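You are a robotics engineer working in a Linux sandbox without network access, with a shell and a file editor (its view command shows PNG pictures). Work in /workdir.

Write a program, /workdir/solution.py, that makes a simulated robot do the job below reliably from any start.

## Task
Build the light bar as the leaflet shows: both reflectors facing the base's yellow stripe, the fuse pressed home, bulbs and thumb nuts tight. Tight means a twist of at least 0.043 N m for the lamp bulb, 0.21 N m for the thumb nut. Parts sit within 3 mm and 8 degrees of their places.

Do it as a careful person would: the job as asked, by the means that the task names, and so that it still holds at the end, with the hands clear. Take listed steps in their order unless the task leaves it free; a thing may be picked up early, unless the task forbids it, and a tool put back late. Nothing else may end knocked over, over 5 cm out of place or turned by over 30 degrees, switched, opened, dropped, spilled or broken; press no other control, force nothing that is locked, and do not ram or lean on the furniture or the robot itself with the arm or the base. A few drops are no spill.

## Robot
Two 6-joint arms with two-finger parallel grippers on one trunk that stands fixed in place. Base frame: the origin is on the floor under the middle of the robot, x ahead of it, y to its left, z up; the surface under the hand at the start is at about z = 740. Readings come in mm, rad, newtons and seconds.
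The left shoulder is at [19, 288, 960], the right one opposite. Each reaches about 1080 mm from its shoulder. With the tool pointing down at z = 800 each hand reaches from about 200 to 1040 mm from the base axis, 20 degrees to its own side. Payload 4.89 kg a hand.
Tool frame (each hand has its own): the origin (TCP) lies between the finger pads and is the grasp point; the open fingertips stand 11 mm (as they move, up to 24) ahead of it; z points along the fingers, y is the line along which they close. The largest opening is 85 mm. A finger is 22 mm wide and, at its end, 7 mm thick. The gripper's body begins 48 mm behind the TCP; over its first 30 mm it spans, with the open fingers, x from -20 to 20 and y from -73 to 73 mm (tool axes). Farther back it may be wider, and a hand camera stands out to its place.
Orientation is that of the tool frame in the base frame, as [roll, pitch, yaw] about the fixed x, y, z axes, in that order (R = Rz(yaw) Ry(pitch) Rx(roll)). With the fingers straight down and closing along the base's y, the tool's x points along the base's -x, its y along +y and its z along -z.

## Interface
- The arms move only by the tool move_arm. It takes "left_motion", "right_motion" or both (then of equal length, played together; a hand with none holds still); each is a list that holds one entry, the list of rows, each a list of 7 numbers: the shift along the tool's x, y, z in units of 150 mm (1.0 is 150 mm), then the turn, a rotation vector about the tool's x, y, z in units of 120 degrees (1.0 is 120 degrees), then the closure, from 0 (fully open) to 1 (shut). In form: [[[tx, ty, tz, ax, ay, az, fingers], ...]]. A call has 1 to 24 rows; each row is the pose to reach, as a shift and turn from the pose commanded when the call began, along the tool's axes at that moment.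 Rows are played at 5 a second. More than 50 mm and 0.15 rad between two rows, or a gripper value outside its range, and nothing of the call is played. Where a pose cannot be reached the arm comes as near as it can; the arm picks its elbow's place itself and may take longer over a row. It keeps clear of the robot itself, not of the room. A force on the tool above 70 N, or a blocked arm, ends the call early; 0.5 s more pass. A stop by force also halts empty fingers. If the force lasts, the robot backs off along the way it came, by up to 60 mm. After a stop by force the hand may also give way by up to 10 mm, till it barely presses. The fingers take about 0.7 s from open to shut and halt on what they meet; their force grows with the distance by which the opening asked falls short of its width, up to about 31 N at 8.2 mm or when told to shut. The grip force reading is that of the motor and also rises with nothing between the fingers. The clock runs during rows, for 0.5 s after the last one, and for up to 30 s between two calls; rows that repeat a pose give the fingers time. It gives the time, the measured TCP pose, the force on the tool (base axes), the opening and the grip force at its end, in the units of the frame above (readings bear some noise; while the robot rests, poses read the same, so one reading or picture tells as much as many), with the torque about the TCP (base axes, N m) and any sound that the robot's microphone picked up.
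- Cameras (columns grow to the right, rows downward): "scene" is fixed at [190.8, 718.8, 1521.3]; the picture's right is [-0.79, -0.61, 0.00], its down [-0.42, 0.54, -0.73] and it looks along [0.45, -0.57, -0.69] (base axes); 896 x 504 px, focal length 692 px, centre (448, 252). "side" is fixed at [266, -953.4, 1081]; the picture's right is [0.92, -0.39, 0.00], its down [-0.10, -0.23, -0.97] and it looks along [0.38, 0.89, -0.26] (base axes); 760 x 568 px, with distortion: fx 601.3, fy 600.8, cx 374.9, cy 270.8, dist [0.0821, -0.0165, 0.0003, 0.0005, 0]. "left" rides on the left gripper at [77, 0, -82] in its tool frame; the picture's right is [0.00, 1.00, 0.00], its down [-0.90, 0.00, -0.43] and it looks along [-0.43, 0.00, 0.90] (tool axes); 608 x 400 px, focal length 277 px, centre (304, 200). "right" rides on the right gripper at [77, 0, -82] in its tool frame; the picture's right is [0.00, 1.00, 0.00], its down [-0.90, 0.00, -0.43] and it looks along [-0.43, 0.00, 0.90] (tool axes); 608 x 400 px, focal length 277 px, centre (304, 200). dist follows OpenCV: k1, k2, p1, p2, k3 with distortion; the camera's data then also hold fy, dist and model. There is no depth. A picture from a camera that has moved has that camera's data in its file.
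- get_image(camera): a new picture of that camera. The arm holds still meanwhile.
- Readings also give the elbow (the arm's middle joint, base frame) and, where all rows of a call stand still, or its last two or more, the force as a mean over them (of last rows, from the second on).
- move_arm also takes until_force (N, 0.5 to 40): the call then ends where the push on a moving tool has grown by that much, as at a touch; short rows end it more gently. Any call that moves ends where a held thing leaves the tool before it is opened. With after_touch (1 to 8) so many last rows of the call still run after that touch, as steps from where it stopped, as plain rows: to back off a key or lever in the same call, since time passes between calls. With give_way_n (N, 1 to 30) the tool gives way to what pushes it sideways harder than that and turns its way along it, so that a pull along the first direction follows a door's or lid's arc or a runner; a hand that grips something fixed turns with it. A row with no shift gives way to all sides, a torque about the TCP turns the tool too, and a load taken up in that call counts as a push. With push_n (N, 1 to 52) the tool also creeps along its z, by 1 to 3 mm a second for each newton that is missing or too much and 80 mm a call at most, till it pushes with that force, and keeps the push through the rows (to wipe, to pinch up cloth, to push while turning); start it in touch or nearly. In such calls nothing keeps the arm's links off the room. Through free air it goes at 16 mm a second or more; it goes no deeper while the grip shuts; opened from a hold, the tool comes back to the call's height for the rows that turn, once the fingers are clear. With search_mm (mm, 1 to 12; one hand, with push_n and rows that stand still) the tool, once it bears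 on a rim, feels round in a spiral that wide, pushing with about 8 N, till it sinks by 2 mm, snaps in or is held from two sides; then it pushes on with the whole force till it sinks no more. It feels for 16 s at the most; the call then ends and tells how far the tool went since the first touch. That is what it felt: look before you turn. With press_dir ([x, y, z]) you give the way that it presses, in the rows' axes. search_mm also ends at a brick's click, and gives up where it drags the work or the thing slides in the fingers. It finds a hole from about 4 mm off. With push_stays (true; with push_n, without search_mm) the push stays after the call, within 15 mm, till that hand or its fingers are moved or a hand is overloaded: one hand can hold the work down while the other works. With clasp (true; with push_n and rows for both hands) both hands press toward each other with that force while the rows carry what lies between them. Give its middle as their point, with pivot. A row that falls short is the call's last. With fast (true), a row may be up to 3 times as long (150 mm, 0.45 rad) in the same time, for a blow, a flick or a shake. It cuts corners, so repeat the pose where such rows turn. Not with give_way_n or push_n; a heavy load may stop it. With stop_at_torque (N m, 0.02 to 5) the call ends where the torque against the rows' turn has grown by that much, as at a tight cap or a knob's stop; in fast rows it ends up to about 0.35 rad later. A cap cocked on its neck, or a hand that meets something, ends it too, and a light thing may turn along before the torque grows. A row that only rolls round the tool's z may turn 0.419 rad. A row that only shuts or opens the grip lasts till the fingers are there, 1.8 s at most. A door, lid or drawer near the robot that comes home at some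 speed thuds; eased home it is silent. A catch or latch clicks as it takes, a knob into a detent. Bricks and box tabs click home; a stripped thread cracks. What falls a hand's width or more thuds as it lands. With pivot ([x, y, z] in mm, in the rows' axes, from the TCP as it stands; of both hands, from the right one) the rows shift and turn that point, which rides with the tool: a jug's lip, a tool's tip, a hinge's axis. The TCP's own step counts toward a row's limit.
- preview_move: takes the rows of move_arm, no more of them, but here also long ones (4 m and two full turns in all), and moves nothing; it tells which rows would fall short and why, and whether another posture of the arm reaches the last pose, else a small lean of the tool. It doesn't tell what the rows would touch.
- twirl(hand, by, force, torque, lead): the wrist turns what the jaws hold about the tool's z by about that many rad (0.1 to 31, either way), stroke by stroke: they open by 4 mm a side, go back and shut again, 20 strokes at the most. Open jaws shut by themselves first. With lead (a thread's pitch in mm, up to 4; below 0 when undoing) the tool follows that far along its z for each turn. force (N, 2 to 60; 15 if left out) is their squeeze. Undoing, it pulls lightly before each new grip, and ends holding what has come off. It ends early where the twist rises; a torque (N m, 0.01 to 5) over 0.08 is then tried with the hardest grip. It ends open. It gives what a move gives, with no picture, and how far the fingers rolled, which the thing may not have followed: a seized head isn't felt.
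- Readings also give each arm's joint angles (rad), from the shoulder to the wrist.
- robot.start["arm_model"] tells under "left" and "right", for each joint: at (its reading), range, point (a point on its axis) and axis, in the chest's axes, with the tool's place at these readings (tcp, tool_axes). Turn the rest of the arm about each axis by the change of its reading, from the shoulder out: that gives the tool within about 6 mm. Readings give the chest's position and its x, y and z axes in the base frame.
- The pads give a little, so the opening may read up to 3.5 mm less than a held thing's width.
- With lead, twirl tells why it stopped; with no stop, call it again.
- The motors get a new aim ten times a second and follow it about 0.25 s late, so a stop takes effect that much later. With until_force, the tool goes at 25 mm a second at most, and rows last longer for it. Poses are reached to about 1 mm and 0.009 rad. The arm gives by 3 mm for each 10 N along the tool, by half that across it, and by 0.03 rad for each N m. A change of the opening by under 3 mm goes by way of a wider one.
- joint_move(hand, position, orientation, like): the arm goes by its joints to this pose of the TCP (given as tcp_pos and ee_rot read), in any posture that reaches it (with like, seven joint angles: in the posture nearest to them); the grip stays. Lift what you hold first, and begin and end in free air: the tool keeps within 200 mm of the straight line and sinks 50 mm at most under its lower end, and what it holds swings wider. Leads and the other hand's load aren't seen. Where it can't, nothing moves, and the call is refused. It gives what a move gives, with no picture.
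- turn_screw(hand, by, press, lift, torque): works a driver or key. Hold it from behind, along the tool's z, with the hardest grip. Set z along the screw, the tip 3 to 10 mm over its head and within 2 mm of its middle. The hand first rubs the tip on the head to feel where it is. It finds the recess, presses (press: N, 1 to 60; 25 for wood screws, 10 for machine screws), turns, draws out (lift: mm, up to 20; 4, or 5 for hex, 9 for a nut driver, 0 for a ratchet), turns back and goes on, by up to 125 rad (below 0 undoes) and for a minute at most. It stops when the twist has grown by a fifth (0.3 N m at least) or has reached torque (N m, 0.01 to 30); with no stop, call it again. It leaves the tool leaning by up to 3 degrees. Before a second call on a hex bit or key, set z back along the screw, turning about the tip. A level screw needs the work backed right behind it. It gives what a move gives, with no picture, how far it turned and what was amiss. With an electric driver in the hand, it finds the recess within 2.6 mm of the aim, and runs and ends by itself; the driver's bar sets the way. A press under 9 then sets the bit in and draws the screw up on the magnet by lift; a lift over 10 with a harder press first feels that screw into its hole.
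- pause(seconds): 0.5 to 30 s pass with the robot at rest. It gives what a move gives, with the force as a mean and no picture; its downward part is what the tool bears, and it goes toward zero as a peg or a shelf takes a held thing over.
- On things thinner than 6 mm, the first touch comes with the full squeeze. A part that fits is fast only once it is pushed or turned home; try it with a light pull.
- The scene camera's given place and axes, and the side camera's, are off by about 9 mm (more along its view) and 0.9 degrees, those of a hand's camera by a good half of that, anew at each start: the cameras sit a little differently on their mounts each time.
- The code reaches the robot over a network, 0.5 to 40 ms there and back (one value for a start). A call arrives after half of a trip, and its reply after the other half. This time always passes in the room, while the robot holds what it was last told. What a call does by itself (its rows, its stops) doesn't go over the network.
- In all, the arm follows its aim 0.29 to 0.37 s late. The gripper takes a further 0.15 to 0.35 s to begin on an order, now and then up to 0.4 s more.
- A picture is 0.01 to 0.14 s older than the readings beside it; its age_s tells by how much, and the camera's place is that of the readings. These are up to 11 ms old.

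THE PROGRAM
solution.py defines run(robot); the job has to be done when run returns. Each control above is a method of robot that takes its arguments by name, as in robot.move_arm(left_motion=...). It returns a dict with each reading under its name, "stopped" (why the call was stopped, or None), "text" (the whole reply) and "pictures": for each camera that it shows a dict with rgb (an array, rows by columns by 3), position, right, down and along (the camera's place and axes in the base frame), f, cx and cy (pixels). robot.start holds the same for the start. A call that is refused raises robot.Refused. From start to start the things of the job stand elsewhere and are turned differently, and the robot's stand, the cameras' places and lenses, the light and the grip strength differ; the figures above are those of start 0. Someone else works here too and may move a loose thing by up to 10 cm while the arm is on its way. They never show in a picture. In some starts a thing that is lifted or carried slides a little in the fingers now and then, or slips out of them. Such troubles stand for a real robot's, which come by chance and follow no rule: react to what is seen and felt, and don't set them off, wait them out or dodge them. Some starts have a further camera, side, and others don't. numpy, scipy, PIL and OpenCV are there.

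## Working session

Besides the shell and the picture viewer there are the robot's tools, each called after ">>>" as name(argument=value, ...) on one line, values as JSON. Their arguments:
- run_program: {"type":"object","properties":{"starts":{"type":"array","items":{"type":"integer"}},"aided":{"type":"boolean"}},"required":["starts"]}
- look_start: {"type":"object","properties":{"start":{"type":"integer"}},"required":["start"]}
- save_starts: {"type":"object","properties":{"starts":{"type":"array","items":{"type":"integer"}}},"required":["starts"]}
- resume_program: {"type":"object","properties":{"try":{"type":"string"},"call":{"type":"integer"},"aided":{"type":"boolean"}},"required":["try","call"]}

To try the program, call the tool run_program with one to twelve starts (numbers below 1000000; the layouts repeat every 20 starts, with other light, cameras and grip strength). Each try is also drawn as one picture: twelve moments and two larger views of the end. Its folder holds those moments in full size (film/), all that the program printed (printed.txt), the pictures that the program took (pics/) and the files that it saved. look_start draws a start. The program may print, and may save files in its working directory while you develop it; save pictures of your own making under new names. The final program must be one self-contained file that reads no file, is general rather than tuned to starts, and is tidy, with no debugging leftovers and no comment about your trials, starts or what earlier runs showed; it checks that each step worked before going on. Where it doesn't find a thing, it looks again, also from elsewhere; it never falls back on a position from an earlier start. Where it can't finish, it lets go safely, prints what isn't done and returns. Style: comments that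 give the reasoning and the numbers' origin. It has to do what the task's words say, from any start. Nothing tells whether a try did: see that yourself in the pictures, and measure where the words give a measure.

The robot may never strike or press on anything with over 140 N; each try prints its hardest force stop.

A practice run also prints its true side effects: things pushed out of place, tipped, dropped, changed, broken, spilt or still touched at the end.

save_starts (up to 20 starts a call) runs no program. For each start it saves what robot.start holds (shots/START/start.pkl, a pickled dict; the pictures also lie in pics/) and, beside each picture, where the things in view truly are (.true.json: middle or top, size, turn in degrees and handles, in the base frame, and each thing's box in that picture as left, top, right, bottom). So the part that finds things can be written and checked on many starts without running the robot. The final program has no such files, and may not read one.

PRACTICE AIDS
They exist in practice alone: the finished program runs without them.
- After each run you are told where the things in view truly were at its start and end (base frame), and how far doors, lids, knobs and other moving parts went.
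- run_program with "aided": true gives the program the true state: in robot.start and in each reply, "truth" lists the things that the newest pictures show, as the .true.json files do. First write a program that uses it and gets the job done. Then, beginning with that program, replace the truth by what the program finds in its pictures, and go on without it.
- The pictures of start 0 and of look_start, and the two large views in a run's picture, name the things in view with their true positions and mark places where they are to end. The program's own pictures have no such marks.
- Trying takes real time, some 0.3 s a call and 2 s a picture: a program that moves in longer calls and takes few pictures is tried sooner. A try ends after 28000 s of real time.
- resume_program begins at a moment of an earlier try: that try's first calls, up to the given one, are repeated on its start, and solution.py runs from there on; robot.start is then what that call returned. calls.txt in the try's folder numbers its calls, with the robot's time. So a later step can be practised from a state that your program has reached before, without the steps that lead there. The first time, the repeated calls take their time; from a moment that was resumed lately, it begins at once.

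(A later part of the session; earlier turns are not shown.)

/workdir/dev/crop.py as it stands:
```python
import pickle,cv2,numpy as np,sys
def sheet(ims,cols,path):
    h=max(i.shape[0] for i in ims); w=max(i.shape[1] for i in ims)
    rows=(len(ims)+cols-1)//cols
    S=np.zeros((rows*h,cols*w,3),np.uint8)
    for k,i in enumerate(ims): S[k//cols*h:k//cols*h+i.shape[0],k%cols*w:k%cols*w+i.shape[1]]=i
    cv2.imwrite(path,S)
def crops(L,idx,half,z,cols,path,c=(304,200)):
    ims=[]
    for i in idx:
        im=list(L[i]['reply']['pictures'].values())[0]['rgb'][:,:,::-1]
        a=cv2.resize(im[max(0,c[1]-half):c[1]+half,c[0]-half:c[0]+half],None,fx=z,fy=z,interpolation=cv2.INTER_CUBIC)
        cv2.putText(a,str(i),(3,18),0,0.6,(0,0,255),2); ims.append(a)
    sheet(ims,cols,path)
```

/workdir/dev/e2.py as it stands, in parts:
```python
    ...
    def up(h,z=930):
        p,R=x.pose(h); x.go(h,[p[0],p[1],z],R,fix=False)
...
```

```bash
cd /workdir
mkdir -p src; cat > src/a_geom.py <<'E'
import itertools
from collections import namedtuple

import cv2
import numpy as np
from scipy.spatial.transform import Rotation

# ---------------------------------------------------------------------------
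# Poses: 4 x 4 matrices, in mm and rad
# ---------------------------------------------------------------------------

deg = np.radians
norm = np.linalg.norm
EYE = np.eye(4)


def pose(rot=None, at=(0, 0, 0)):
    T = np.eye(4)
    if rot is not None:
        T[:3, :3] = rot
    T[:3, 3] = at
    return T


def shift(x=0.0, y=0.0, z=0.0):
    return pose(at=(x, y, z))


def turn(x=0.0, y=0.0, z=0.0):
    """The pose that turns by the rotation vector (x, y, z)."""
    return pose(cv2.Rodrigues(np.array([x, y, z], float))[0])


def inv(T):
    return pose(T[:3, :3].T, -T[:3, :3].T @ T[:3, 3])


def apply(T, points):
    return np.asarray(points, float) @ T[:3, :3].T + T[:3, 3]


def rotvec(T):
    return Rotation.from_matrix(T[:3, :3]).as_rotvec()


def yaw_of(T):
    return np.arctan2(T[1, 0], T[0, 0])


def tilt_of(T):
    return np.arccos(np.clip(T[2, 2], -1, 1))


def wrap(angle, period=2 * np.pi):
    return (angle + period / 2) % period - period / 2


def about(point, T):
    """T carried out about a point instead of the origin."""
    return shift(*point) @ T @ shift(*-np.asarray(point, float))


def gap(A, B):
    """Distance and angle between two poses."""
    cosine = (np.sum(A[:3, :3] * B[:3, :3]) - 1) / 2
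    return norm(A[:3, 3] - B[:3, 3]), np.arccos(np.clip(cosine, -1, 1))


def at_height(T, z):
    return shift(z=z - T[2, 3]) @ T


E
cat > src/b_shape.py <<'E'
# ---------------------------------------------------------------------------
# Shapes: solids whose edges are sought in the pictures
# ---------------------------------------------------------------------------

# A solid is a stack of closed rings joined by quads; a hole is one taken away.
Solid = namedtuple("Solid", "rings colour hole weight")


def circle(r, n=24):
    a = np.arange(n) * 2 * np.pi / n
    # The corners stand a little out, so that the outline is right on average.
    return np.c_[np.cos(a), np.sin(a)] * np.reshape(r, (-1, 1)) * (1 + (np.pi / n) ** 2 / 3)


def rect(w, h, r=0.0):
    """A rectangle about the origin, with corners rounded by r."""
    corners = np.array([[1, 1], [-1, 1], [-1, -1], [1, -1]]) * [w / 2 - r, h / 2 - r]
    if not r:
        return corners
    a = (np.arange(4)[:, None] + np.linspace(0, 1, 5)) * np.pi / 2
    return (corners[:, None] + r * np.stack([np.cos(a), np.sin(a)], -1)).reshape(-1, 2)


def loft(sections, colour, at=EYE, hole=False, weight=1.0):
    """A solid through (outline, z) sections, from the bottom up."""
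    rings = [apply(at, np.c_[outline, np.full(len(outline), z)]) for outline, z in sections]
    return Solid(np.array(rings), colour, hole, weight)


def prism(outline, z0, z1, colour, **options):
    return loft([(outline, z0), (outline, z1)], colour, **options)


def lathe(profile, colour, n=24, **options):
    return loft([(circle(r, n), z) for r, z in profile], colour, **options)


def unit(v):
    return v / np.maximum(norm(v, axis=-1, keepdims=True), 1e-9)


class Shape:
    """Points along the edges of some solids, and the triangles that can hide them."""

    CREASE = np.cos(deg(50))  # flatter edges show only where they form the outline

    def __init__(self, solids, spacing=1.5):
        self.solids = solids
        edges, triangles, signs = [], [], []
        for number, solid in enumerate(solids):
            here = solid.rings
            ahead = np.roll(here, -1, 1)
            sides = unit(np.cross(ahead[:-1] - here[:-1], here[1:] - here[:-1]))
            axis = unit(np.cross(here[0], ahead[0]).sum(0))
            if solid.hole:
                sides = -sides
            cap = np.broadcast_to(axis, here[:1].shape)
            bands = np.concatenate([-cap, sides, cap])
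            for group in ((here, ahead, bands[:-1], bands[1:]),
                          (here[:-1], here[1:], sides, np.roll(sides, 1, 1))):
                rows = np.concatenate(group, -1).reshape(-1, 12)
                edges.append(np.c_[rows, np.tile([solid.weight, number], (len(rows), 1))])
            for corners in ((here[:-1], ahead[:-1], ahead[1:]), (here[:-1], ahead[1:], here[1:])):
                triangles.append(np.stack(corners, 2).reshape(-1, 3, 3))
                signs.append(np.ones(len(triangles[-1])))
            # Caps are fans of signed triangles: dents and holes then count against the rest.
            for ring in (here[0], here[-1]):
                fan = np.stack([np.broadcast_to(ring[0], ring[2:].shape), ring[1:-1], ring[2:]], 1)
                facing = np.cross(fan[:, 1] - fan[:, 0], fan[:, 2] - fan[:, 0]) @ axis
                triangles.append(fan)
                signs.append(np.sign(facing) * (-1 if solid.hole else 1))
        self.triangles, self.signs = np.concatenate(triangles), np.concatenate(signs)

        edges = np.concatenate(edges)
        length = norm(edges[:, 3:6] - edges[:, :3], axis=1)
        counts = np.maximum(1, np.round(length / spacing)).astype(int)
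        part = np.concatenate([(np.arange(n) + 0.5) / n for n in counts])[:, None]
        self.length = np.repeat(length / counts, counts)
        edges = np.repeat(edges, counts, 0)
        self.points = edges[:, :3] * (1 - part) + edges[:, 3:6] * part
        self.tangents = unit(edges[:, 3:6] - edges[:, :3])
        self.normals = edges[:, 6:9], edges[:, 9:12]
        self.crease = np.sum(self.normals[0] * self.normals[1], 1) < self.CREASE
        self.weight, self.solid = edges[:, 12], edges[:, 13].astype(int)
        self.corners = np.concatenate([s.rings.reshape(-1, 3) for s in solids if not s.hole])
        self.middle = (self.corners.min(0) + self.corners.max(0)) / 2
        self.radius = norm(self.corners - self.middle, axis=1).max()

    def facing(self, eye):
        """The edge points that would show from an eye if nothing stood before them."""
        first, second = (np.sum(n * (eye - self.points), 1) > 0 for n in self.normals)
        return np.flatnonzero(((first != second) | (self.crease & first)) & (self.weight > 0))

    def hides(self, eye, points):
        """Which points lie behind this shape, seen from an eye; all in the shape's frame."""
        hidden = np.zeros(len(points), bool)
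        rays = points - eye
        reach = norm(rays, axis=1)
        rays = rays / reach[:, None]
        near = np.flatnonzero(norm(np.cross(rays, self.middle - eye), axis=1) < self.radius)
        a, b, c = (self.triangles - eye).transpose(1, 0, 2)
        volume = np.sum(a * np.cross(b, c), 1)
        walls = [(np.cross(p, q) * np.sign(volume)[:, None]).T for p, q in ((a, b), (b, c), (c, a))]
        for chunk in np.array_split(near, len(near) // 200 + 1):
            u, v, w = (rays[chunk] @ wall for wall in walls)
            # A face must stand 0.4 mm before a point, so that no edge hides itself.
            hits = (u > 0) & (v > 0) & (w > 0) & (abs(volume) < (u + v + w) * (reach[chunk, None] - 0.4))
            hidden[chunk] = hits @ self.signs > 0.5
        return hidden


E
cat > dev/common.py <<'E'
import glob,pickle,sys,os
SRC=os.path.join(os.path.dirname(os.path.abspath(__file__)),'..','src')
for f in sorted(glob.glob(SRC+'/[a-z]_*.py')): exec(compile(open(f).read(),f,'exec'))
np.set_printoptions(suppress=True,precision=2,linewidth=170)
from crop import sheet
E
cat > src/d_view.py <<'E'
# ---------------------------------------------------------------------------
# Pictures, and fitting shapes to them
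# ---------------------------------------------------------------------------

# The hand camera's nominal mount in the tool frame (axes: right, down, along), from the data sheet.
MOUNT = pose(Rotation.from_matrix([[0, -0.9032, -0.4293], [1, 0, 0], [0, -0.4293, 0.9032]]).as_matrix(), (77, 0, -82))


class Mounting:
    """How a hand camera really sits, as a pose in its nominal frame."""

    def __init__(self):
        self.offset = EYE


class View:
    """One picture from a hand camera."""

    def __init__(self, picture, mounting):
        axes = np.array([picture["right"], picture["down"], picture["along"]], float).T
        self.nominal = pose(Rotation.from_matrix(axes).as_matrix(), picture["position"])
        self.tool = self.nominal @ inv(MOUNT)
        self.mounting = mounting
        self.f = float(picture["f"])
        self.centre = np.array([picture["cx"], picture["cy"]]) - 0.5  # as array indices
        self.rgb = np.ascontiguousarray(picture["rgb"], np.uint8)
        # The square root evens out the contrast of dark and bright edges.
        self.tone = cv2.GaussianBlur(self.rgb.astype(np.float32), (0, 0), 0.5)
        self.free = np.ones(self.rgb.shape[:2], np.uint8)  # 0 where the hand is in the picture

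    @property
    def camera(self):
        return self.nominal @ self.mounting.offset

    def project(self, points):
        local = apply(inv(self.camera), points)
        return self.centre + self.f * local[..., :2] / np.maximum(local[..., 2:], 1.0)

    def shows(self, pixels, margin=3):
        """Which pixels lie in the picture and clear of the hand."""
        size = np.array(self.free.shape[::-1])
        inside = np.all((pixels >= margin) & (pixels < size - 1 - margin), -1)
        index = np.clip(np.round(pixels), 0, size - 1).astype(int)
        return inside & (self.free[index[..., 1], index[..., 0]] > 0)

    def sample(self, pixels):
        grid = np.asarray(pixels, np.float32).reshape(len(pixels), -1, 2)
        values = cv2.remap(self.tone, grid, None, cv2.INTER_CUBIC, borderMode=cv2.BORDER_REPLICATE)
        return values.reshape(*np.shape(pixels)[:-1], 3)

    def visible(self, shape, T, others=()):
        """The edge points of a shape at pose T that this picture shows; others are (shape, pose)."""
        eye = self.camera[:3, 3]
        index = shape.facing(apply(inv(T), eye))
        index = index[self.shows(self.project(apply(T, shape.points[index])))]
        for other, place in [(shape, T), *others]:
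            if len(index):
                index = index[~other.hides(apply(inv(place), eye), apply(inv(place) @ T, shape.points[index]))]
        return index

    def seek(self, shape, T, index, reach):
        """Look across the projected edges, up to reach pixels, for the nearest clear change of colour.

        Gives for each point its place, the edge's normal in the picture, the offset found along it,
        how clear the edge is (0 to 1), and how many pixels of edge the point stands for.
        """
        points = apply(T, shape.points[index])
        pixels = self.project(points)
        along = self.project(points + 0.1 * shape.tangents[index] @ T[:3, :3].T) - pixels
        span = np.minimum(norm(along, axis=1) * 10 * shape.length[index], 4.0) * shape.weight[index]
        along = unit(along)
        across = along[:, ::-1] * [-1, 1]
        steps = np.arange(-reach - 1, reach + 1.01, 0.5)
        strip = self.sample(pixels[:, None, None] + steps[:, None, None] * across[:, None, None]
                            + np.array([-1.0, 0, 1])[:, None] * along[:, None, None])
        profile = strip.mean(2)
        change = norm(profile[:, 2:] - profile[:, :-2], axis=2)
        lengthwise = norm(strip[:, 2:-2, 2] - strip[:, 2:-2, 0], axis=2) / 2
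        before, peak, after = change[:, :-2], change[:, 1:-1], change[:, 2:]
        # Grain gives changes of about 4 grey levels; an edge that runs askew is another thing's.
        clear = peak ** 2 / (peak ** 2 + 10.0 ** 2 + (2.5 * lengthwise) ** 2)
        clear *= (peak >= before) & (peak > after)
        merit = clear * peak ** 0.3 * np.exp(-0.5 * (steps[2:-2] / (0.7 * reach)) ** 2)
        best = np.arange(len(index)), merit.argmax(1)
        bend = np.minimum(before[best] - 2 * peak[best] + after[best], -1e-6)
        offset = steps[2:-2][best[1]] + np.clip(0.25 * (before[best] - after[best]) / bend, -0.25, 0.25)
        return Edges(points, across, offset, clear[best], span)

    def slopes(self, edges):
        """By how many pixels each edge point moves along its normal for each mm in the room."""
        camera = self.camera
        local = apply(inv(camera), edges.points)
        depth = local[:, 2:]
        rate = np.c_[edges.across, -np.sum(edges.across * local[:, :2], 1, keepdims=True) / depth]
        return (rate * self.f / depth) @ camera[:3, :3].T


Edges = namedtuple("Edges", "points across offset clear span")


def trust(edges, reach):
    """Least-squares weights (1 / px^2) for edges found within a reach; outliers count for little."""
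    return edges.clear * edges.span / 4 / (1 + (edges.offset / (0.35 * reach)) ** 2) ** 2 / (0.3 * reach) ** 2


E
cat > dev/pm.py <<'E'
from common import *
def nutline(p):
    a=np.arange(60)*2*np.pi/60
    return circle(p['r']+p['a']*np.cos(10*a)+p['b']*np.cos(20*a),60)
def arc(p):
    a=np.linspace(-p['a'],p['a'],13)*np.pi/180
    c=np.array([0,p['y']-p['r']]); d=np.c_[-np.sin(a),np.cos(a)]
    return np.r_[c+d*(p['r']+p['t']/2),(c+d*(p['r']-p['t']/2))[::-1]]
ALONG_Y=turn(x=-np.pi/2)  # z -> +y
ALONG_X=turn(z=np.pi/2)@turn(x=np.pi/2)  # outline (y,z), extruded along x
def hood(w,h,r,z0=0):
    o=rect(w,2*h,r)[:10]
    return np.r_[o,[[-w/2,z0],[w/2,z0]]]
def arch(w,h,r,t,z0=0):
    o=np.roll(hood(w,h,r,z0),1,0); i=np.roll(hood(w-2*t,h-t,max(r-t,.3),z0),1,0)
    return np.r_[o,i[::-1]]
PM={
'bush':(dict(R=16.5,r=11.5,h=10),lambda p:[prism(circle(p['R'],32),0,p['h'],'gold'),prism(circle(p['r'],32),0,p['h'],'gold',hole=True)]),
'gear':(dict(R=27.2,r=11,h=10,px=20,pr=2,ph=18),lambda p:[prism(circle(p['R'],40),0,p['h'],'cream',weight=.3),prism(circle(p['r'],32),0,p['h'],'cream',hole=True)]+[lathe([(p['pr'],p['h']),(p['pr'],p['ph']-1),(p['pr']-.8,p['ph'])],'steel',12,at=shift(s*p['px'])) for s in(-1,1)]),
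'nut':(dict(r=13.3,a=.6,b=.1,hr=3.4,h=16,z0=6,br=8),lambda p:[prism(nutline(p),p['z0'],p['h'],'black'),prism(circle(p['hr'],16),p['z0'],p['h'],'black',hole=True),prism(circle(8),0,p['z0'],'black')]),
'bulb':(dict(r0=6,z1=16,z2=22,R=9.5,z3=40,r4=7.5,r5=4),lambda p:[prism(circle(p['r0']),0,p['z1'],'gold'),lathe([(p['r0'],p['z1']),(p['R'],p['z2']),(p['R'],p['z3']),(p['r4'],45),(p['r5'],48)],'white')]),
'mirror':(dict(w=26,i=21,h=70),lambda p:[prism(rect(p['w'],p['w']),0,p['h'],'steel'),prism(rect(p['i'],p['i']),0,p['h'],'steel',hole=True)]),
'fuse':(dict(w=30,t=9,z1=11,z2=31,bx=7,bw=8),lambda p:[prism(rect(p['w'],p['t'],1),p['z1'],p['z2'],'green')]+[prism(rect(p['bw'],2),0,p['z1'],'steel',at=shift(s*p['bx'])) for s in(-1,1)]),
'motor':(dict(w=24,h=19,r=5,y0=1.5,y1=28,y2=33.5,wr=4,wy=-15,wy0=-33.5,sr=1.2),lambda p:(lambda A:[prism(rect(p['w'],p['h'],p['r']),p['y0'],p['y1'],'steel',at=A),prism(rect(p['w'],p['h'],p['r']),p['y1'],33.5,'black',at=A),prism(circle(p['sr'],8),p['wy'],p['y0'],'steel',at=A),prism(circle(p['wr'],16),p['wy0'],p['wy'],'gold',at=A)])(shift(z=p['h']/2)@ALONG_Y)),
'refl':(dict(w=54,y0=-14,y1=20,h=4,hr=11.5,px=20,pr=3,r=32,y=17,t=2.5,a=48,H=60),lambda p:[prism(rect(p['w'],p['y1']-p['y0'])+[0,(p['y0']+p['y1'])/2],0,p['h'],'black'),prism(circle(p['hr']),0,p['h'],'black',hole=True)]+[prism(circle(p['pr'],12),0,p['h'],'black',hole=True,at=shift(s*p['px'])) for s in(-1,1)]+[prism(arc(p),p['h'],p['H'],'steel')]),
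'dome':(dict(l=151,w=130,h=96,r=12,hl=70,hw=10,H=108,hx=0),lambda p:[prism(arch(p['w'],p['h'],p['r'],2.5),-p['l']/2,p['l']/2,'lens',at=ALONG_X),prism(hood(p['w'],p['h'],p['r']),-p['l']/2,-p['l']/2+2.5,'lens',at=ALONG_X,weight=0),prism(hood(p['hw'],p['H'],2,p['h']),p['hx']-p['hl']/2,p['hx']+p['hl']/2,'lens',at=ALONG_X)]),
'holder':(dict(l=150,w=40,h=3,x1=0,x2=-50,R=16,r=8,H=15,sx=50,sl=36,sw=15,il=26,iw=6,sh=13),lambda p:[prism(rect(p['l'],p['w']),0,p['h'],'wood')]+[prism(circle(p[k]),p['h'],p['H'],'wood',at=shift(p[x]),hole=k=='r') for x in('x1','x2') for k in 'Rr']+[prism(rect(p['sl'],p['sw']),p['h'],p['sh'],'wood',at=shift(p['sx'])),prism(rect(p['il'],p['iw']),p['h'],p['sh'],'wood',at=shift(p['sx']),hole=True)]),
'cover':(dict(l=56,w=140,h=88,r=3,t=2.5,hl=40,hw=10,H=100,hy=36,hr=5),lambda p:[prism(rect(p['l'],p['w']),p['h']-p['t'],p['h'],'steel')]+[prism(rect(p['l'],p['t']),0,p['h']-p['t'],'steel',at=shift(y=s*(p['w']-p['t'])/2)) for s in(-1,1)]+[prism(circle(p['hr'],16),p['h']-p['t'],p['h'],'steel',at=shift(y=s*p['hy']),hole=True) for s in(-1,1)]+[prism(hood(p['hw'],p['H'],2,p['h']),-p['hl']/2,p['hl']/2,'steel',at=ALONG_X)]),
'base':(dict(l=356,w=144,il=348,iw=136,f=8,h=14,px=100,pR=10,pr=7,ph=40,sy=36,sr=3,sh=125,fx=-48,fy=-38,fl=29,fw=12,fil=23,fiw=4,fh=18,dw=18,dh=20,cx=68,cy=40,cw=30,cl=36,ct=2.5,ch=16,tl=36,ty=58,th=14),lambda p:
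  [prism(rect(p['l'],p['w']),0,p['h'],'black'),prism(rect(p['il'],p['iw']),p['f'],p['h'],'black',hole=True)]
  +[prism(circle(p[k]),p['f'],p['ph'],'black',at=shift(s*p['px']),hole=k=='pr') for s in(-1,1) for k in('pR','pr')]
  +[prism(circle(p['sr'],12),p['f'],p['sh'],'steel',at=shift(y=s*p['sy'])) for s in(-1,1)]
  +[prism(rect(p['fl'],p['fw']),p['f'],p['fh'],'white',at=shift(p['fx'],p['fy'])),prism(rect(p['fil'],p['fiw']),p['f'],p['fh'],'white',at=shift(p['fx'],p['fy']),hole=True)]
  +[prism(rect(p['dw'],p['dw']),p['f'],p['dh'],'black',at=turn(z=np.pi/4))]
  +[prism(rect(p['cw']-k*2*p['ct'],p['cl']-k*2*p['ct']),p['f'],p['ch'],'black',at=shift(s*p['cx'],p['cy']),hole=k==1) for s in(-1,1) for k in (0,1)]
  +[prism(rect(p['tl'],6),p['f'],p['th'],'black',at=shift(y=s*(p['ty']+3))) for s in(-1,1)]),
}
def load(run,cal):
    L=pickle.load(open(f'/workdir/runs/{run}/log.pkl','rb'))
    ms={}
    for h,x in cal.items():
        ms[h]=Mounting(); ms[h].offset=shift(*x[:3])@turn(*np.array(x[3:])/1000)
    V=[]
    for l in L:
        v=View(l['reply']['pictures'][l['cam']],ms.get(l['cam'],Mounting())); v.tag=l['tag']; v.last=l['last']; v.cam=l['cam']; V.append(v)
    for h in ms:
        vs=[v for v in V if v.cam==h]
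        dark=np.percentile([v.rgb.max(2) for v in vs],85,axis=0)<100
        free=(cv2.dilate(dark.astype(np.uint8),np.ones((15,15)))==0).astype(np.uint8)
        for v in vs: v.free=free
    return V
def draw(v,items,z=3,pad=15,size=None,label=''):
    px=[v.project(apply(T,s.points[v.visible(s,T)])) for s,T in items]
    a=np.concatenate(px)
    if not len(a): return np.zeros((10,10,3),np.uint8)
    lo=np.maximum(0,a.min(0)-pad).astype(int);hi=(a.max(0)+pad).astype(int)
    c=v.rgb[lo[1]:hi[1],lo[0]:hi[0],::-1]
    if size: z=size/max(c.shape[:2])
    im=cv2.resize(c,None,fx=z,fy=z,interpolation=cv2.INTER_CUBIC)
    for p in ((a-lo+.5)*z-.5): cv2.circle(im,tuple(int(round(q*4)) for q in p),3,(255,0,255),-1,cv2.LINE_AA,2)
    cv2.putText(im,label,(3,14),0,0.5,(0,0,255),1)
    return im
def pfit(name,obs,fixed=(),reaches=(10,6,6,4,3,2,2,1.5,1.5,1.5),p=None,sig=3,spacing=1.2,cal=False):
    """obs: list of [T, views, free dofs(list of idx), optional per-view carrier]"""
    p=dict(p or PM[name][0]);f=PM[name][1];keys=[k for k in p if k not in fixed];p0=dict(p)
    ms=list({id(v.mounting):v.mounting for o in obs for v in o[1]}.values()) if cal else []
    for reach in reaches:
        S=Shape(f(p),spacing);D=[]
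        for k in keys:
            for e in(1e-5,-1e-5):
                S2=Shape(f({**p,k:p[k]+e}),spacing)
                if len(S2.points)==len(S.points): D.append((S2.points-S.points)/e);break
            else: D.append(0*S.points)
        D=np.array(D).reshape(len(keys),len(S.points),3);n=len(keys)+6*len(obs)+6*len(ms);H=np.zeros((n,n));g=np.zeros(n);es=[]
        for j,o in enumerate(obs):
            for v in o[1]:
                C=getattr(v,'carrier',EYE);T=C@o[0]
                idx=v.visible(S,T,getattr(v,'others',()))
                if not len(idx): continue
                E=v.seek(S,T,idx,reach);sl=v.slopes(E);w=trust(E,reach)
                J=np.zeros((len(idx),n));J[:,:len(keys)]=np.einsum('kni,ni->nk',D[:,idx],sl@T[:3,:3])
                J[:,len(keys)+6*j:len(keys)+6*j+6]=np.c_[sl@C[:3,:3],np.cross(E.points-T[:3,3],sl)@C[:3,:3]]
                if cal:
                    c=len(keys)+6*len(obs)+6*ms.index(v.mounting);K=v.camera
                    J[:,c:c+6]=-np.c_[sl@K[:3,:3],np.cross(E.points-K[:3,3],sl)@K[:3,:3]]
                H+=J.T@(J*w[:,None]);g+=J.T@(w*E.offset);es.append(E.offset[E.clear>.5])
        pr=np.r_[np.full(len(keys),1/sig**2),np.concatenate([[(1e-2 if d<3 else 10) if d in o[2] else 1e14 for d in range(6)] for o in obs]),np.tile([.01]*3+[100]*3,len(ms))]
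        g[:len(keys)]+=np.array([p0[k]-p[k] for k in keys])/sig**2
        if reach>5: pr[:len(keys)]=1e9
        x=np.linalg.solve(H+np.diag(pr),g)
        for k,d in zip(keys,x): p[k]+=d
        for j,o in enumerate(obs):
            d=x[len(keys)+6*j:][:6];o[0]=shift(*d[:3])@about(o[0][:3,3],turn(*d[3:]))@o[0]
        for j,m in enumerate(ms):
            d=x[len(keys)+6*len(obs)+6*j:][:6];m.offset=m.offset@shift(*d[:3])@turn(*d[3:])
    sd=np.sqrt(np.diag(np.linalg.inv(H+np.diag(pr))))
    print(name,' '.join(f'{k}={p[k]:.2f}'+('?' if s>.3 else '') for k,s in zip(keys,sd)),'| med',np.median(abs(np.concatenate(es))).round(2))
    for o in obs: print('   ',o[0][:3,3],np.degrees(rotvec(o[0])))
    for m in ms: print('   cal',m.offset[:3,3],rotvec(m.offset)*1000)
    return p,Shape(f(p),spacing)
def tri(obs):
    A=np.zeros((3,3));b=np.zeros(3)
    for v,uv in obs:
        d=unit(v.camera[:3,:3]@np.r_[(np.array(uv)-v.centre)/v.f,1]);M=np.eye(3)-np.outer(d,d);A+=M;b+=M@v.camera[:3,3]
    return np.linalg.solve(A,b)
def onz(v,uv,z):
    d=v.camera[:3,:3]@np.r_[(np.array(uv)-v.centre)/v.f,1];o=v.camera[:3,3]
    return o+d*(z-o[2])/d[2]
def on(x,y,yaw,z=740): return shift(x,y,z)@turn(z=deg(yaw))
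E
cd dev; cat > m1.py <<'E'
from pm import *
V=load('004_start0',{'left':[-1.286,.842,6.182,3.75,-4.291,2.891]})
B=inv(on(719,-56,-91))
for n,o in dict(post=[(2,(319,176)),(0,(318,198)),(6,(280,211))],post2=[(2,(40,170)),(0,(30,192))],stud=[(2,(105,77)),(0,(85,184))],fuse=[(2,(252,126)),(0,(246,133)),(6,(237,251))],peg=[(2,(192,175)),(0,(186,182)),(6,(283,293))],cr=[(2,(278,227)),(0,(277,229)),(6,(330,234))]).items():
    print(n,apply(B,tri([(V[i],uv) for i,uv in o])))
print(onz(V[25],(304-85+(1377-1122)/2.2,200-85+(532-374)/2.2),749))
print([onz(V[29],(304-170+(u-476)/1.4,200-170+227/1.4),753) for u in (573,735,905)])
E
python3 m1.py
```

```text
post [-106.04   -0.17   48.41]
post2 [106.25  -2.29  48.79]
stud [ -1.35 -41.52 126.49]
fuse [-50.9  -42.86  24.57]
peg [ 1.28 -1.46 22.62]
cr [-72.56  41.53  25.98]
[588.12  86.64 749.  ]
[array([520.19,  11.05, 753.  ]), array([520.31,  60.76, 753.  ]), array([520.44, 112.75, 753.  ])]
```

```bash
cd /workdir/dev; cat > m1.py <<'E'
from pm import *
import time
V=load('004_start0',{'left':[-1.286,.842,6.182,3.75,-4.291,2.891]})
p=dict(PM['base'][0],px=106,ph=47,sy=40,fx=-51,fy=-42,fh=23,dh=21,cx=73,cy=42,ch=24,f=9,h=16,fl=31,fw=12,cw=31,cl=38)
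t=time.time()
obs=[[on(718,-56,-91),V[:14],[0,1,2,5]]]
p,S=pfit('base',obs,p=p,fixed=['sh'],reaches=(6,4,3,3,2,2,1.5,1.5))
p,S=pfit('base',obs,p=p,fixed=['sh'],reaches=(2,2,1.5,1.5,1,1),cal=True)
print(time.time()-t,len(S.points),len(S.triangles))
sheet([draw(V[i],[(S,obs[0][0])],size=950) for i in(0,2,3,12)],2,'../tmp/a.png')
pickle.dump(p,open('p_base.pkl','wb'))
E
python3 m1.py
```

```text
base l=357.21 w=144.63 il=348.00 iw=135.39 f=11.52 h=16.50 px=105.41 pR=10.29 pr=7.68 ph=47.66 sy=40.15 sr=2.86 fx=-50.15 fy=-42.13 fl=31.35 fw=12.86 fil=23.08 fiw=4.79 fh=22.60 dw=18.49 dh=23.97 cx=72.37 cy=42.72 cw=30.12 cl=35.76 ct=1.13 ch=21.47 tl=39.56 ty=58.75 th=11.74 | med 0.39
    [717.89 -55.71 742.13] [  0.    -0.   -91.41]
base l=356.65 w=143.78 il=347.32 iw=134.65 f=11.15 h=16.45 px=105.40 pR=10.39 pr=7.94 ph=47.32 sy=40.09 sr=2.86 fx=-50.11 fy=-42.18 fl=31.39 fw=12.89 fil=23.01 fiw=4.73 fh=21.55 dw=18.77 dh=23.26 cx=72.31 cy=42.60 cw=30.25 cl=35.34 ct=1.19 ch=20.40 tl=39.55 ty=58.79 th=10.50 | med 0.22
    [718.07 -55.7  743.12] [  0.     0.   -91.38]
   cal [-0.95  1.16  6.34] [ 5.12 -5.44  1.3 ]
8.47301959991455 10688 588
```

View /workdir/tmp/a.png

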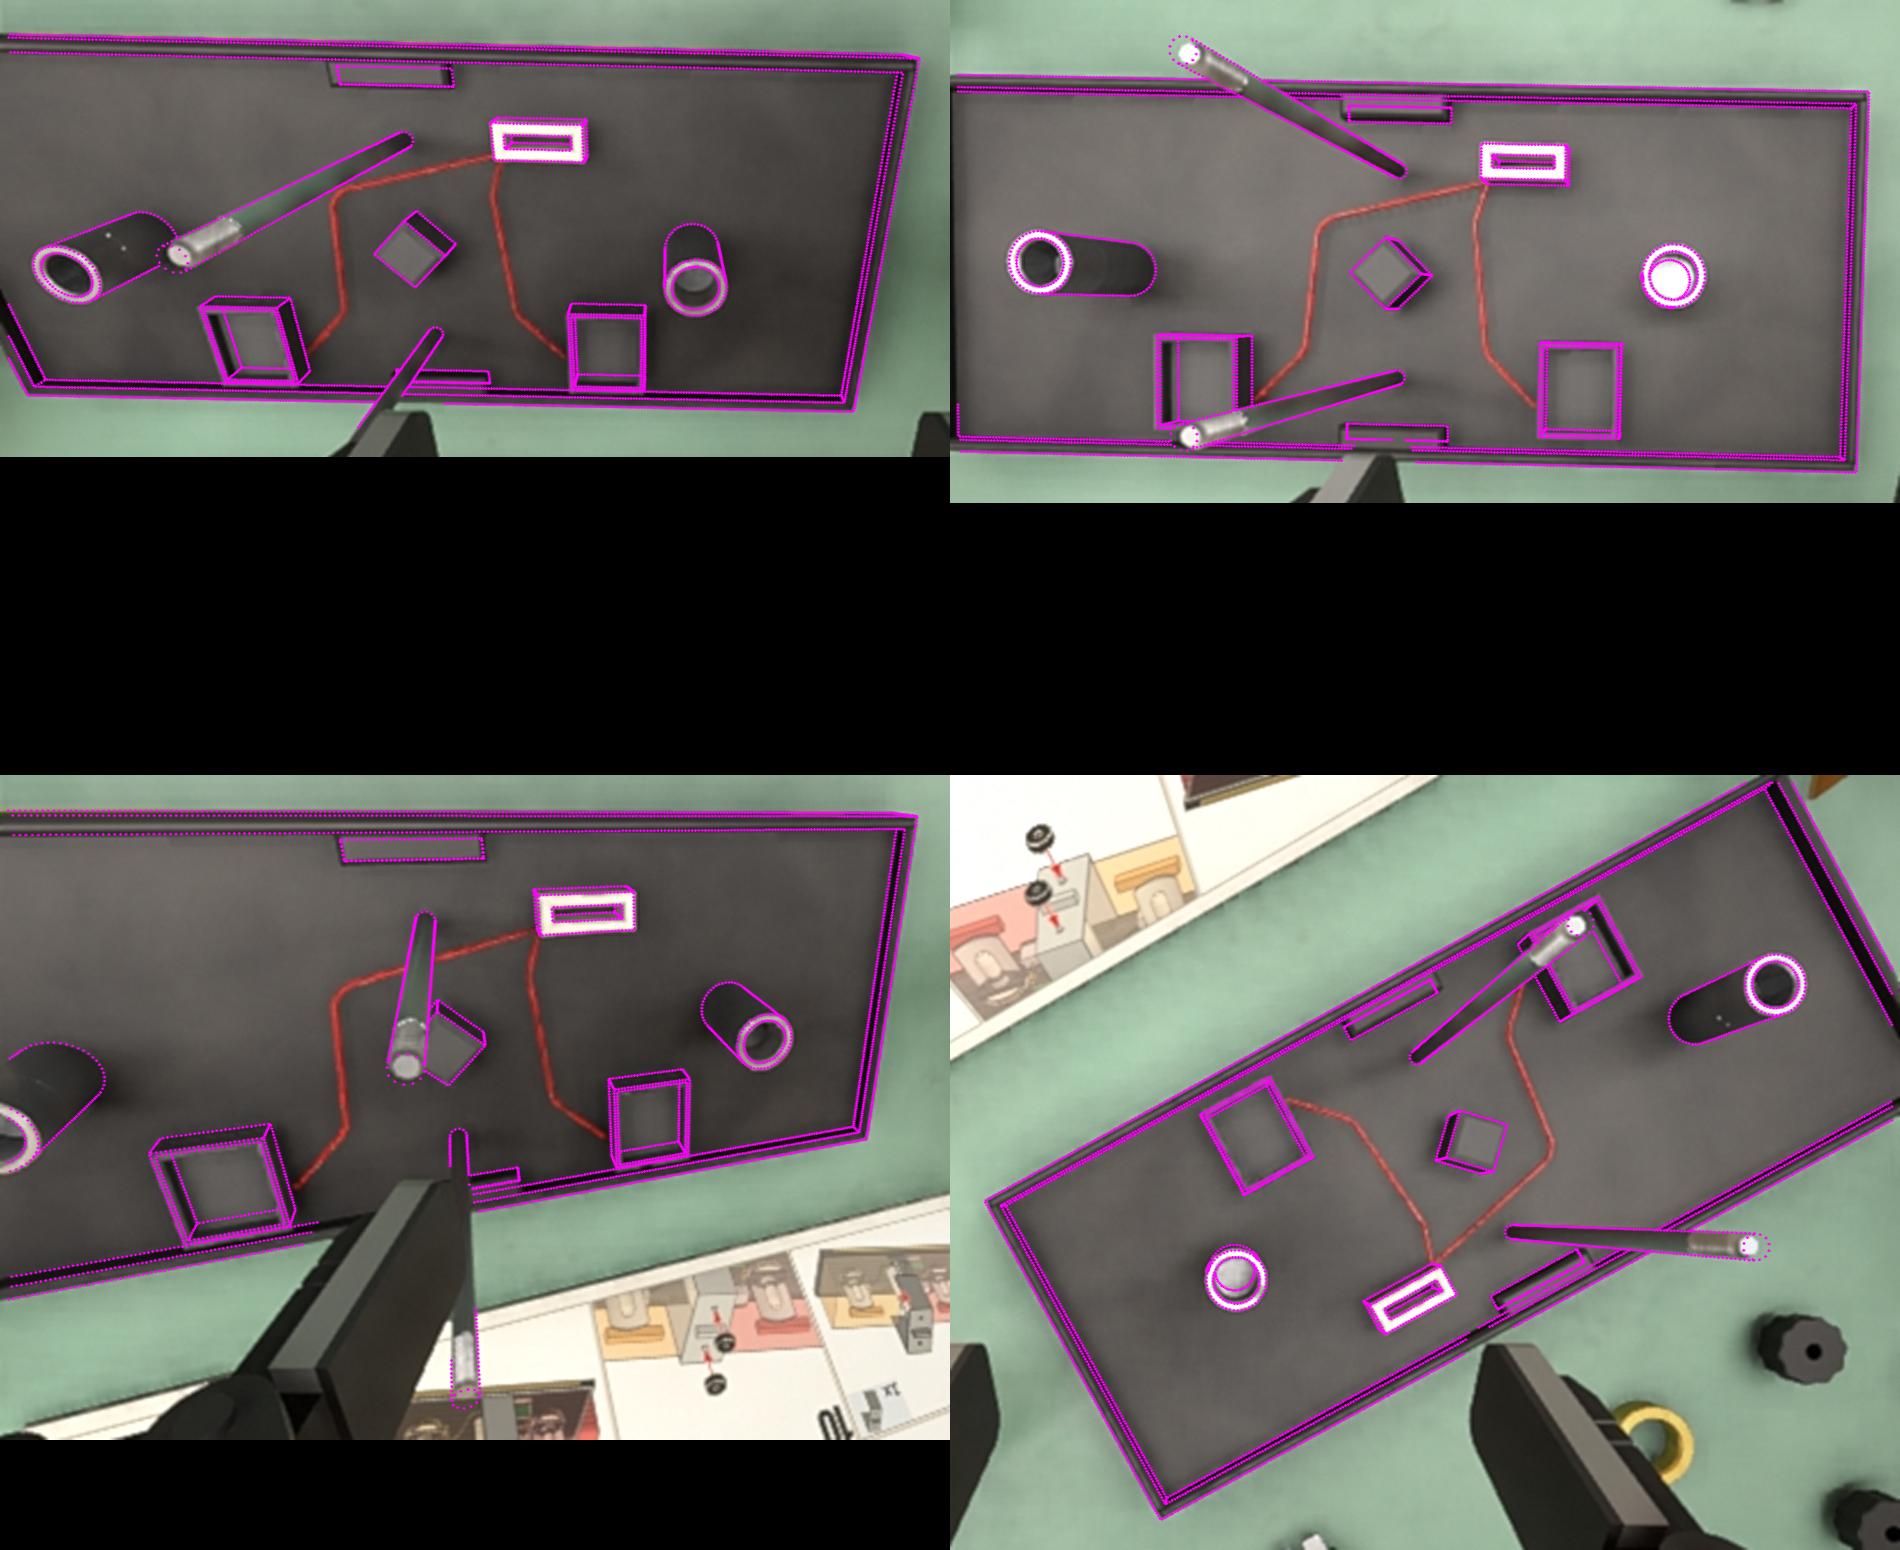

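```bash
cd /workdir/dev; cat > m2.py <<'E'
from pm import *
V=load('004_start0',{'left':[-1.286,.842,6.182,3.75,-4.291,2.891]})
def near(T,d=230): 
    return [v for v in V if norm(v.camera[:3,3]-T[:3,3])<d and v.shows(v.project(T[:3,3]),40)]
ims=[];P={}
for name,T,fixed,show in (('bush',on(573,-63,0),['h'],(32,33)),('gear',on(591,219,-32),['ph'],(15,16)),('nut',on(578,-135,84),['h','br'],(35,36)),('bulb',on(599,285,0),[],(38,19)),('mirror',on(714,201,-42),['h'],(42,44)),
    ('motor',on(505,258,-35+180),['h'],(18,21)),('refl',on(729,476,-170)@shift(y=-3),['H'],(54,56)),('fuse',on(588+21,86.6,88,744.5)@turn(x=-np.pi/2),[],(23,26)),('holder',on(520.3,61,-90),[],(28,29)),('dome',on(784,327,-107),['H'],(60,61))):
    obs=[[T,near(T,330 if name=='dome' else 230),[0,1,2,5] if name in('bush','nut','mirror','refl','dome','gear') else [0,1,5]]]
    print(len(obs[0][1]),end=' ')
    p,S=pfit(name,obs,fixed,spacing=.8);P[name]=p
    ims+=[draw(V[i],[(S,obs[0][0])],size=380) for i in show]
sheet(ims,5,'../tmp/a.png')
E
python3 m2.py
```

```text
6 bush R=16.27 r=11.88 | med 0.54
    [572.03 -62.18 741.16] [ 0.    0.   -1.59]
11 gear R=27.38 r=11.10 h=9.58 px=20.60 pr=1.87 | med 0.51
    [590.63 219.31 741.31] [  0.    -0.   -32.04]
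4 nut r=13.33 a=-0.26 b=0.05 hr=3.20 z0=5.53 | med 0.45
    [ 577.16 -134.51  740.56] [ 0.  -0.  85.3]
7 bulb r0=6.47 z1=15.88 z2=19.81 R=9.55 z3=40.51 r4=8.32 r5=5.21 | med 0.27
    [599.25 285.9  740.  ] [ 0.    0.   -5.01]
3 mirror w=26.11 i=20.67 | med 0.23
    [713.33 201.9  739.87] [  0.     0.   -42.18]
8 motor w=23.53? r=4.58? y0=1.85 y1=28.34 y2=33.50? wr=3.72 wy=-14.73 wy0=-33.73 sr=0.90 | med 0.57
    [504.69 258.44 740.  ] [ -0.    -0.   145.06]
6 refl w=54.33 y0=-14.90 y1=19.26 h=4.49 hr=11.39 px=20.76 pr=2.96 r=34.28 y=16.92 t=0.66 a=48.06 | med 0.35
    [728.25 479.15 740.3 ] [  -0.     0.  -169.8]
8 fuse w=29.14 t=9.18 z1=10.20 z2=29.15 bx=7.09 bw=7.87 | med 0.4
    [608.61  85.45 744.5 ] [-70.36 -67.58  67.58]
6 holder l=147.61 w=41.17 h=3.60 x1=1.03 x2=-49.58 R=15.94 r=7.94 H=16.29 sx=50.52 sl=35.78 sw=15.51 il=25.43 iw=7.19 sh=13.13 | med 0.53
    [519.7   61.67 740.  ] [  0.    -0.   -89.85]
13 dome l=150.63 w=132.07 h=93.88 r=12.72 hl=69.68? hw=10.00? hx=-0.06 | med 0.38
    [783.59 326.76 741.57] [   0.      0.   -107.18]
```

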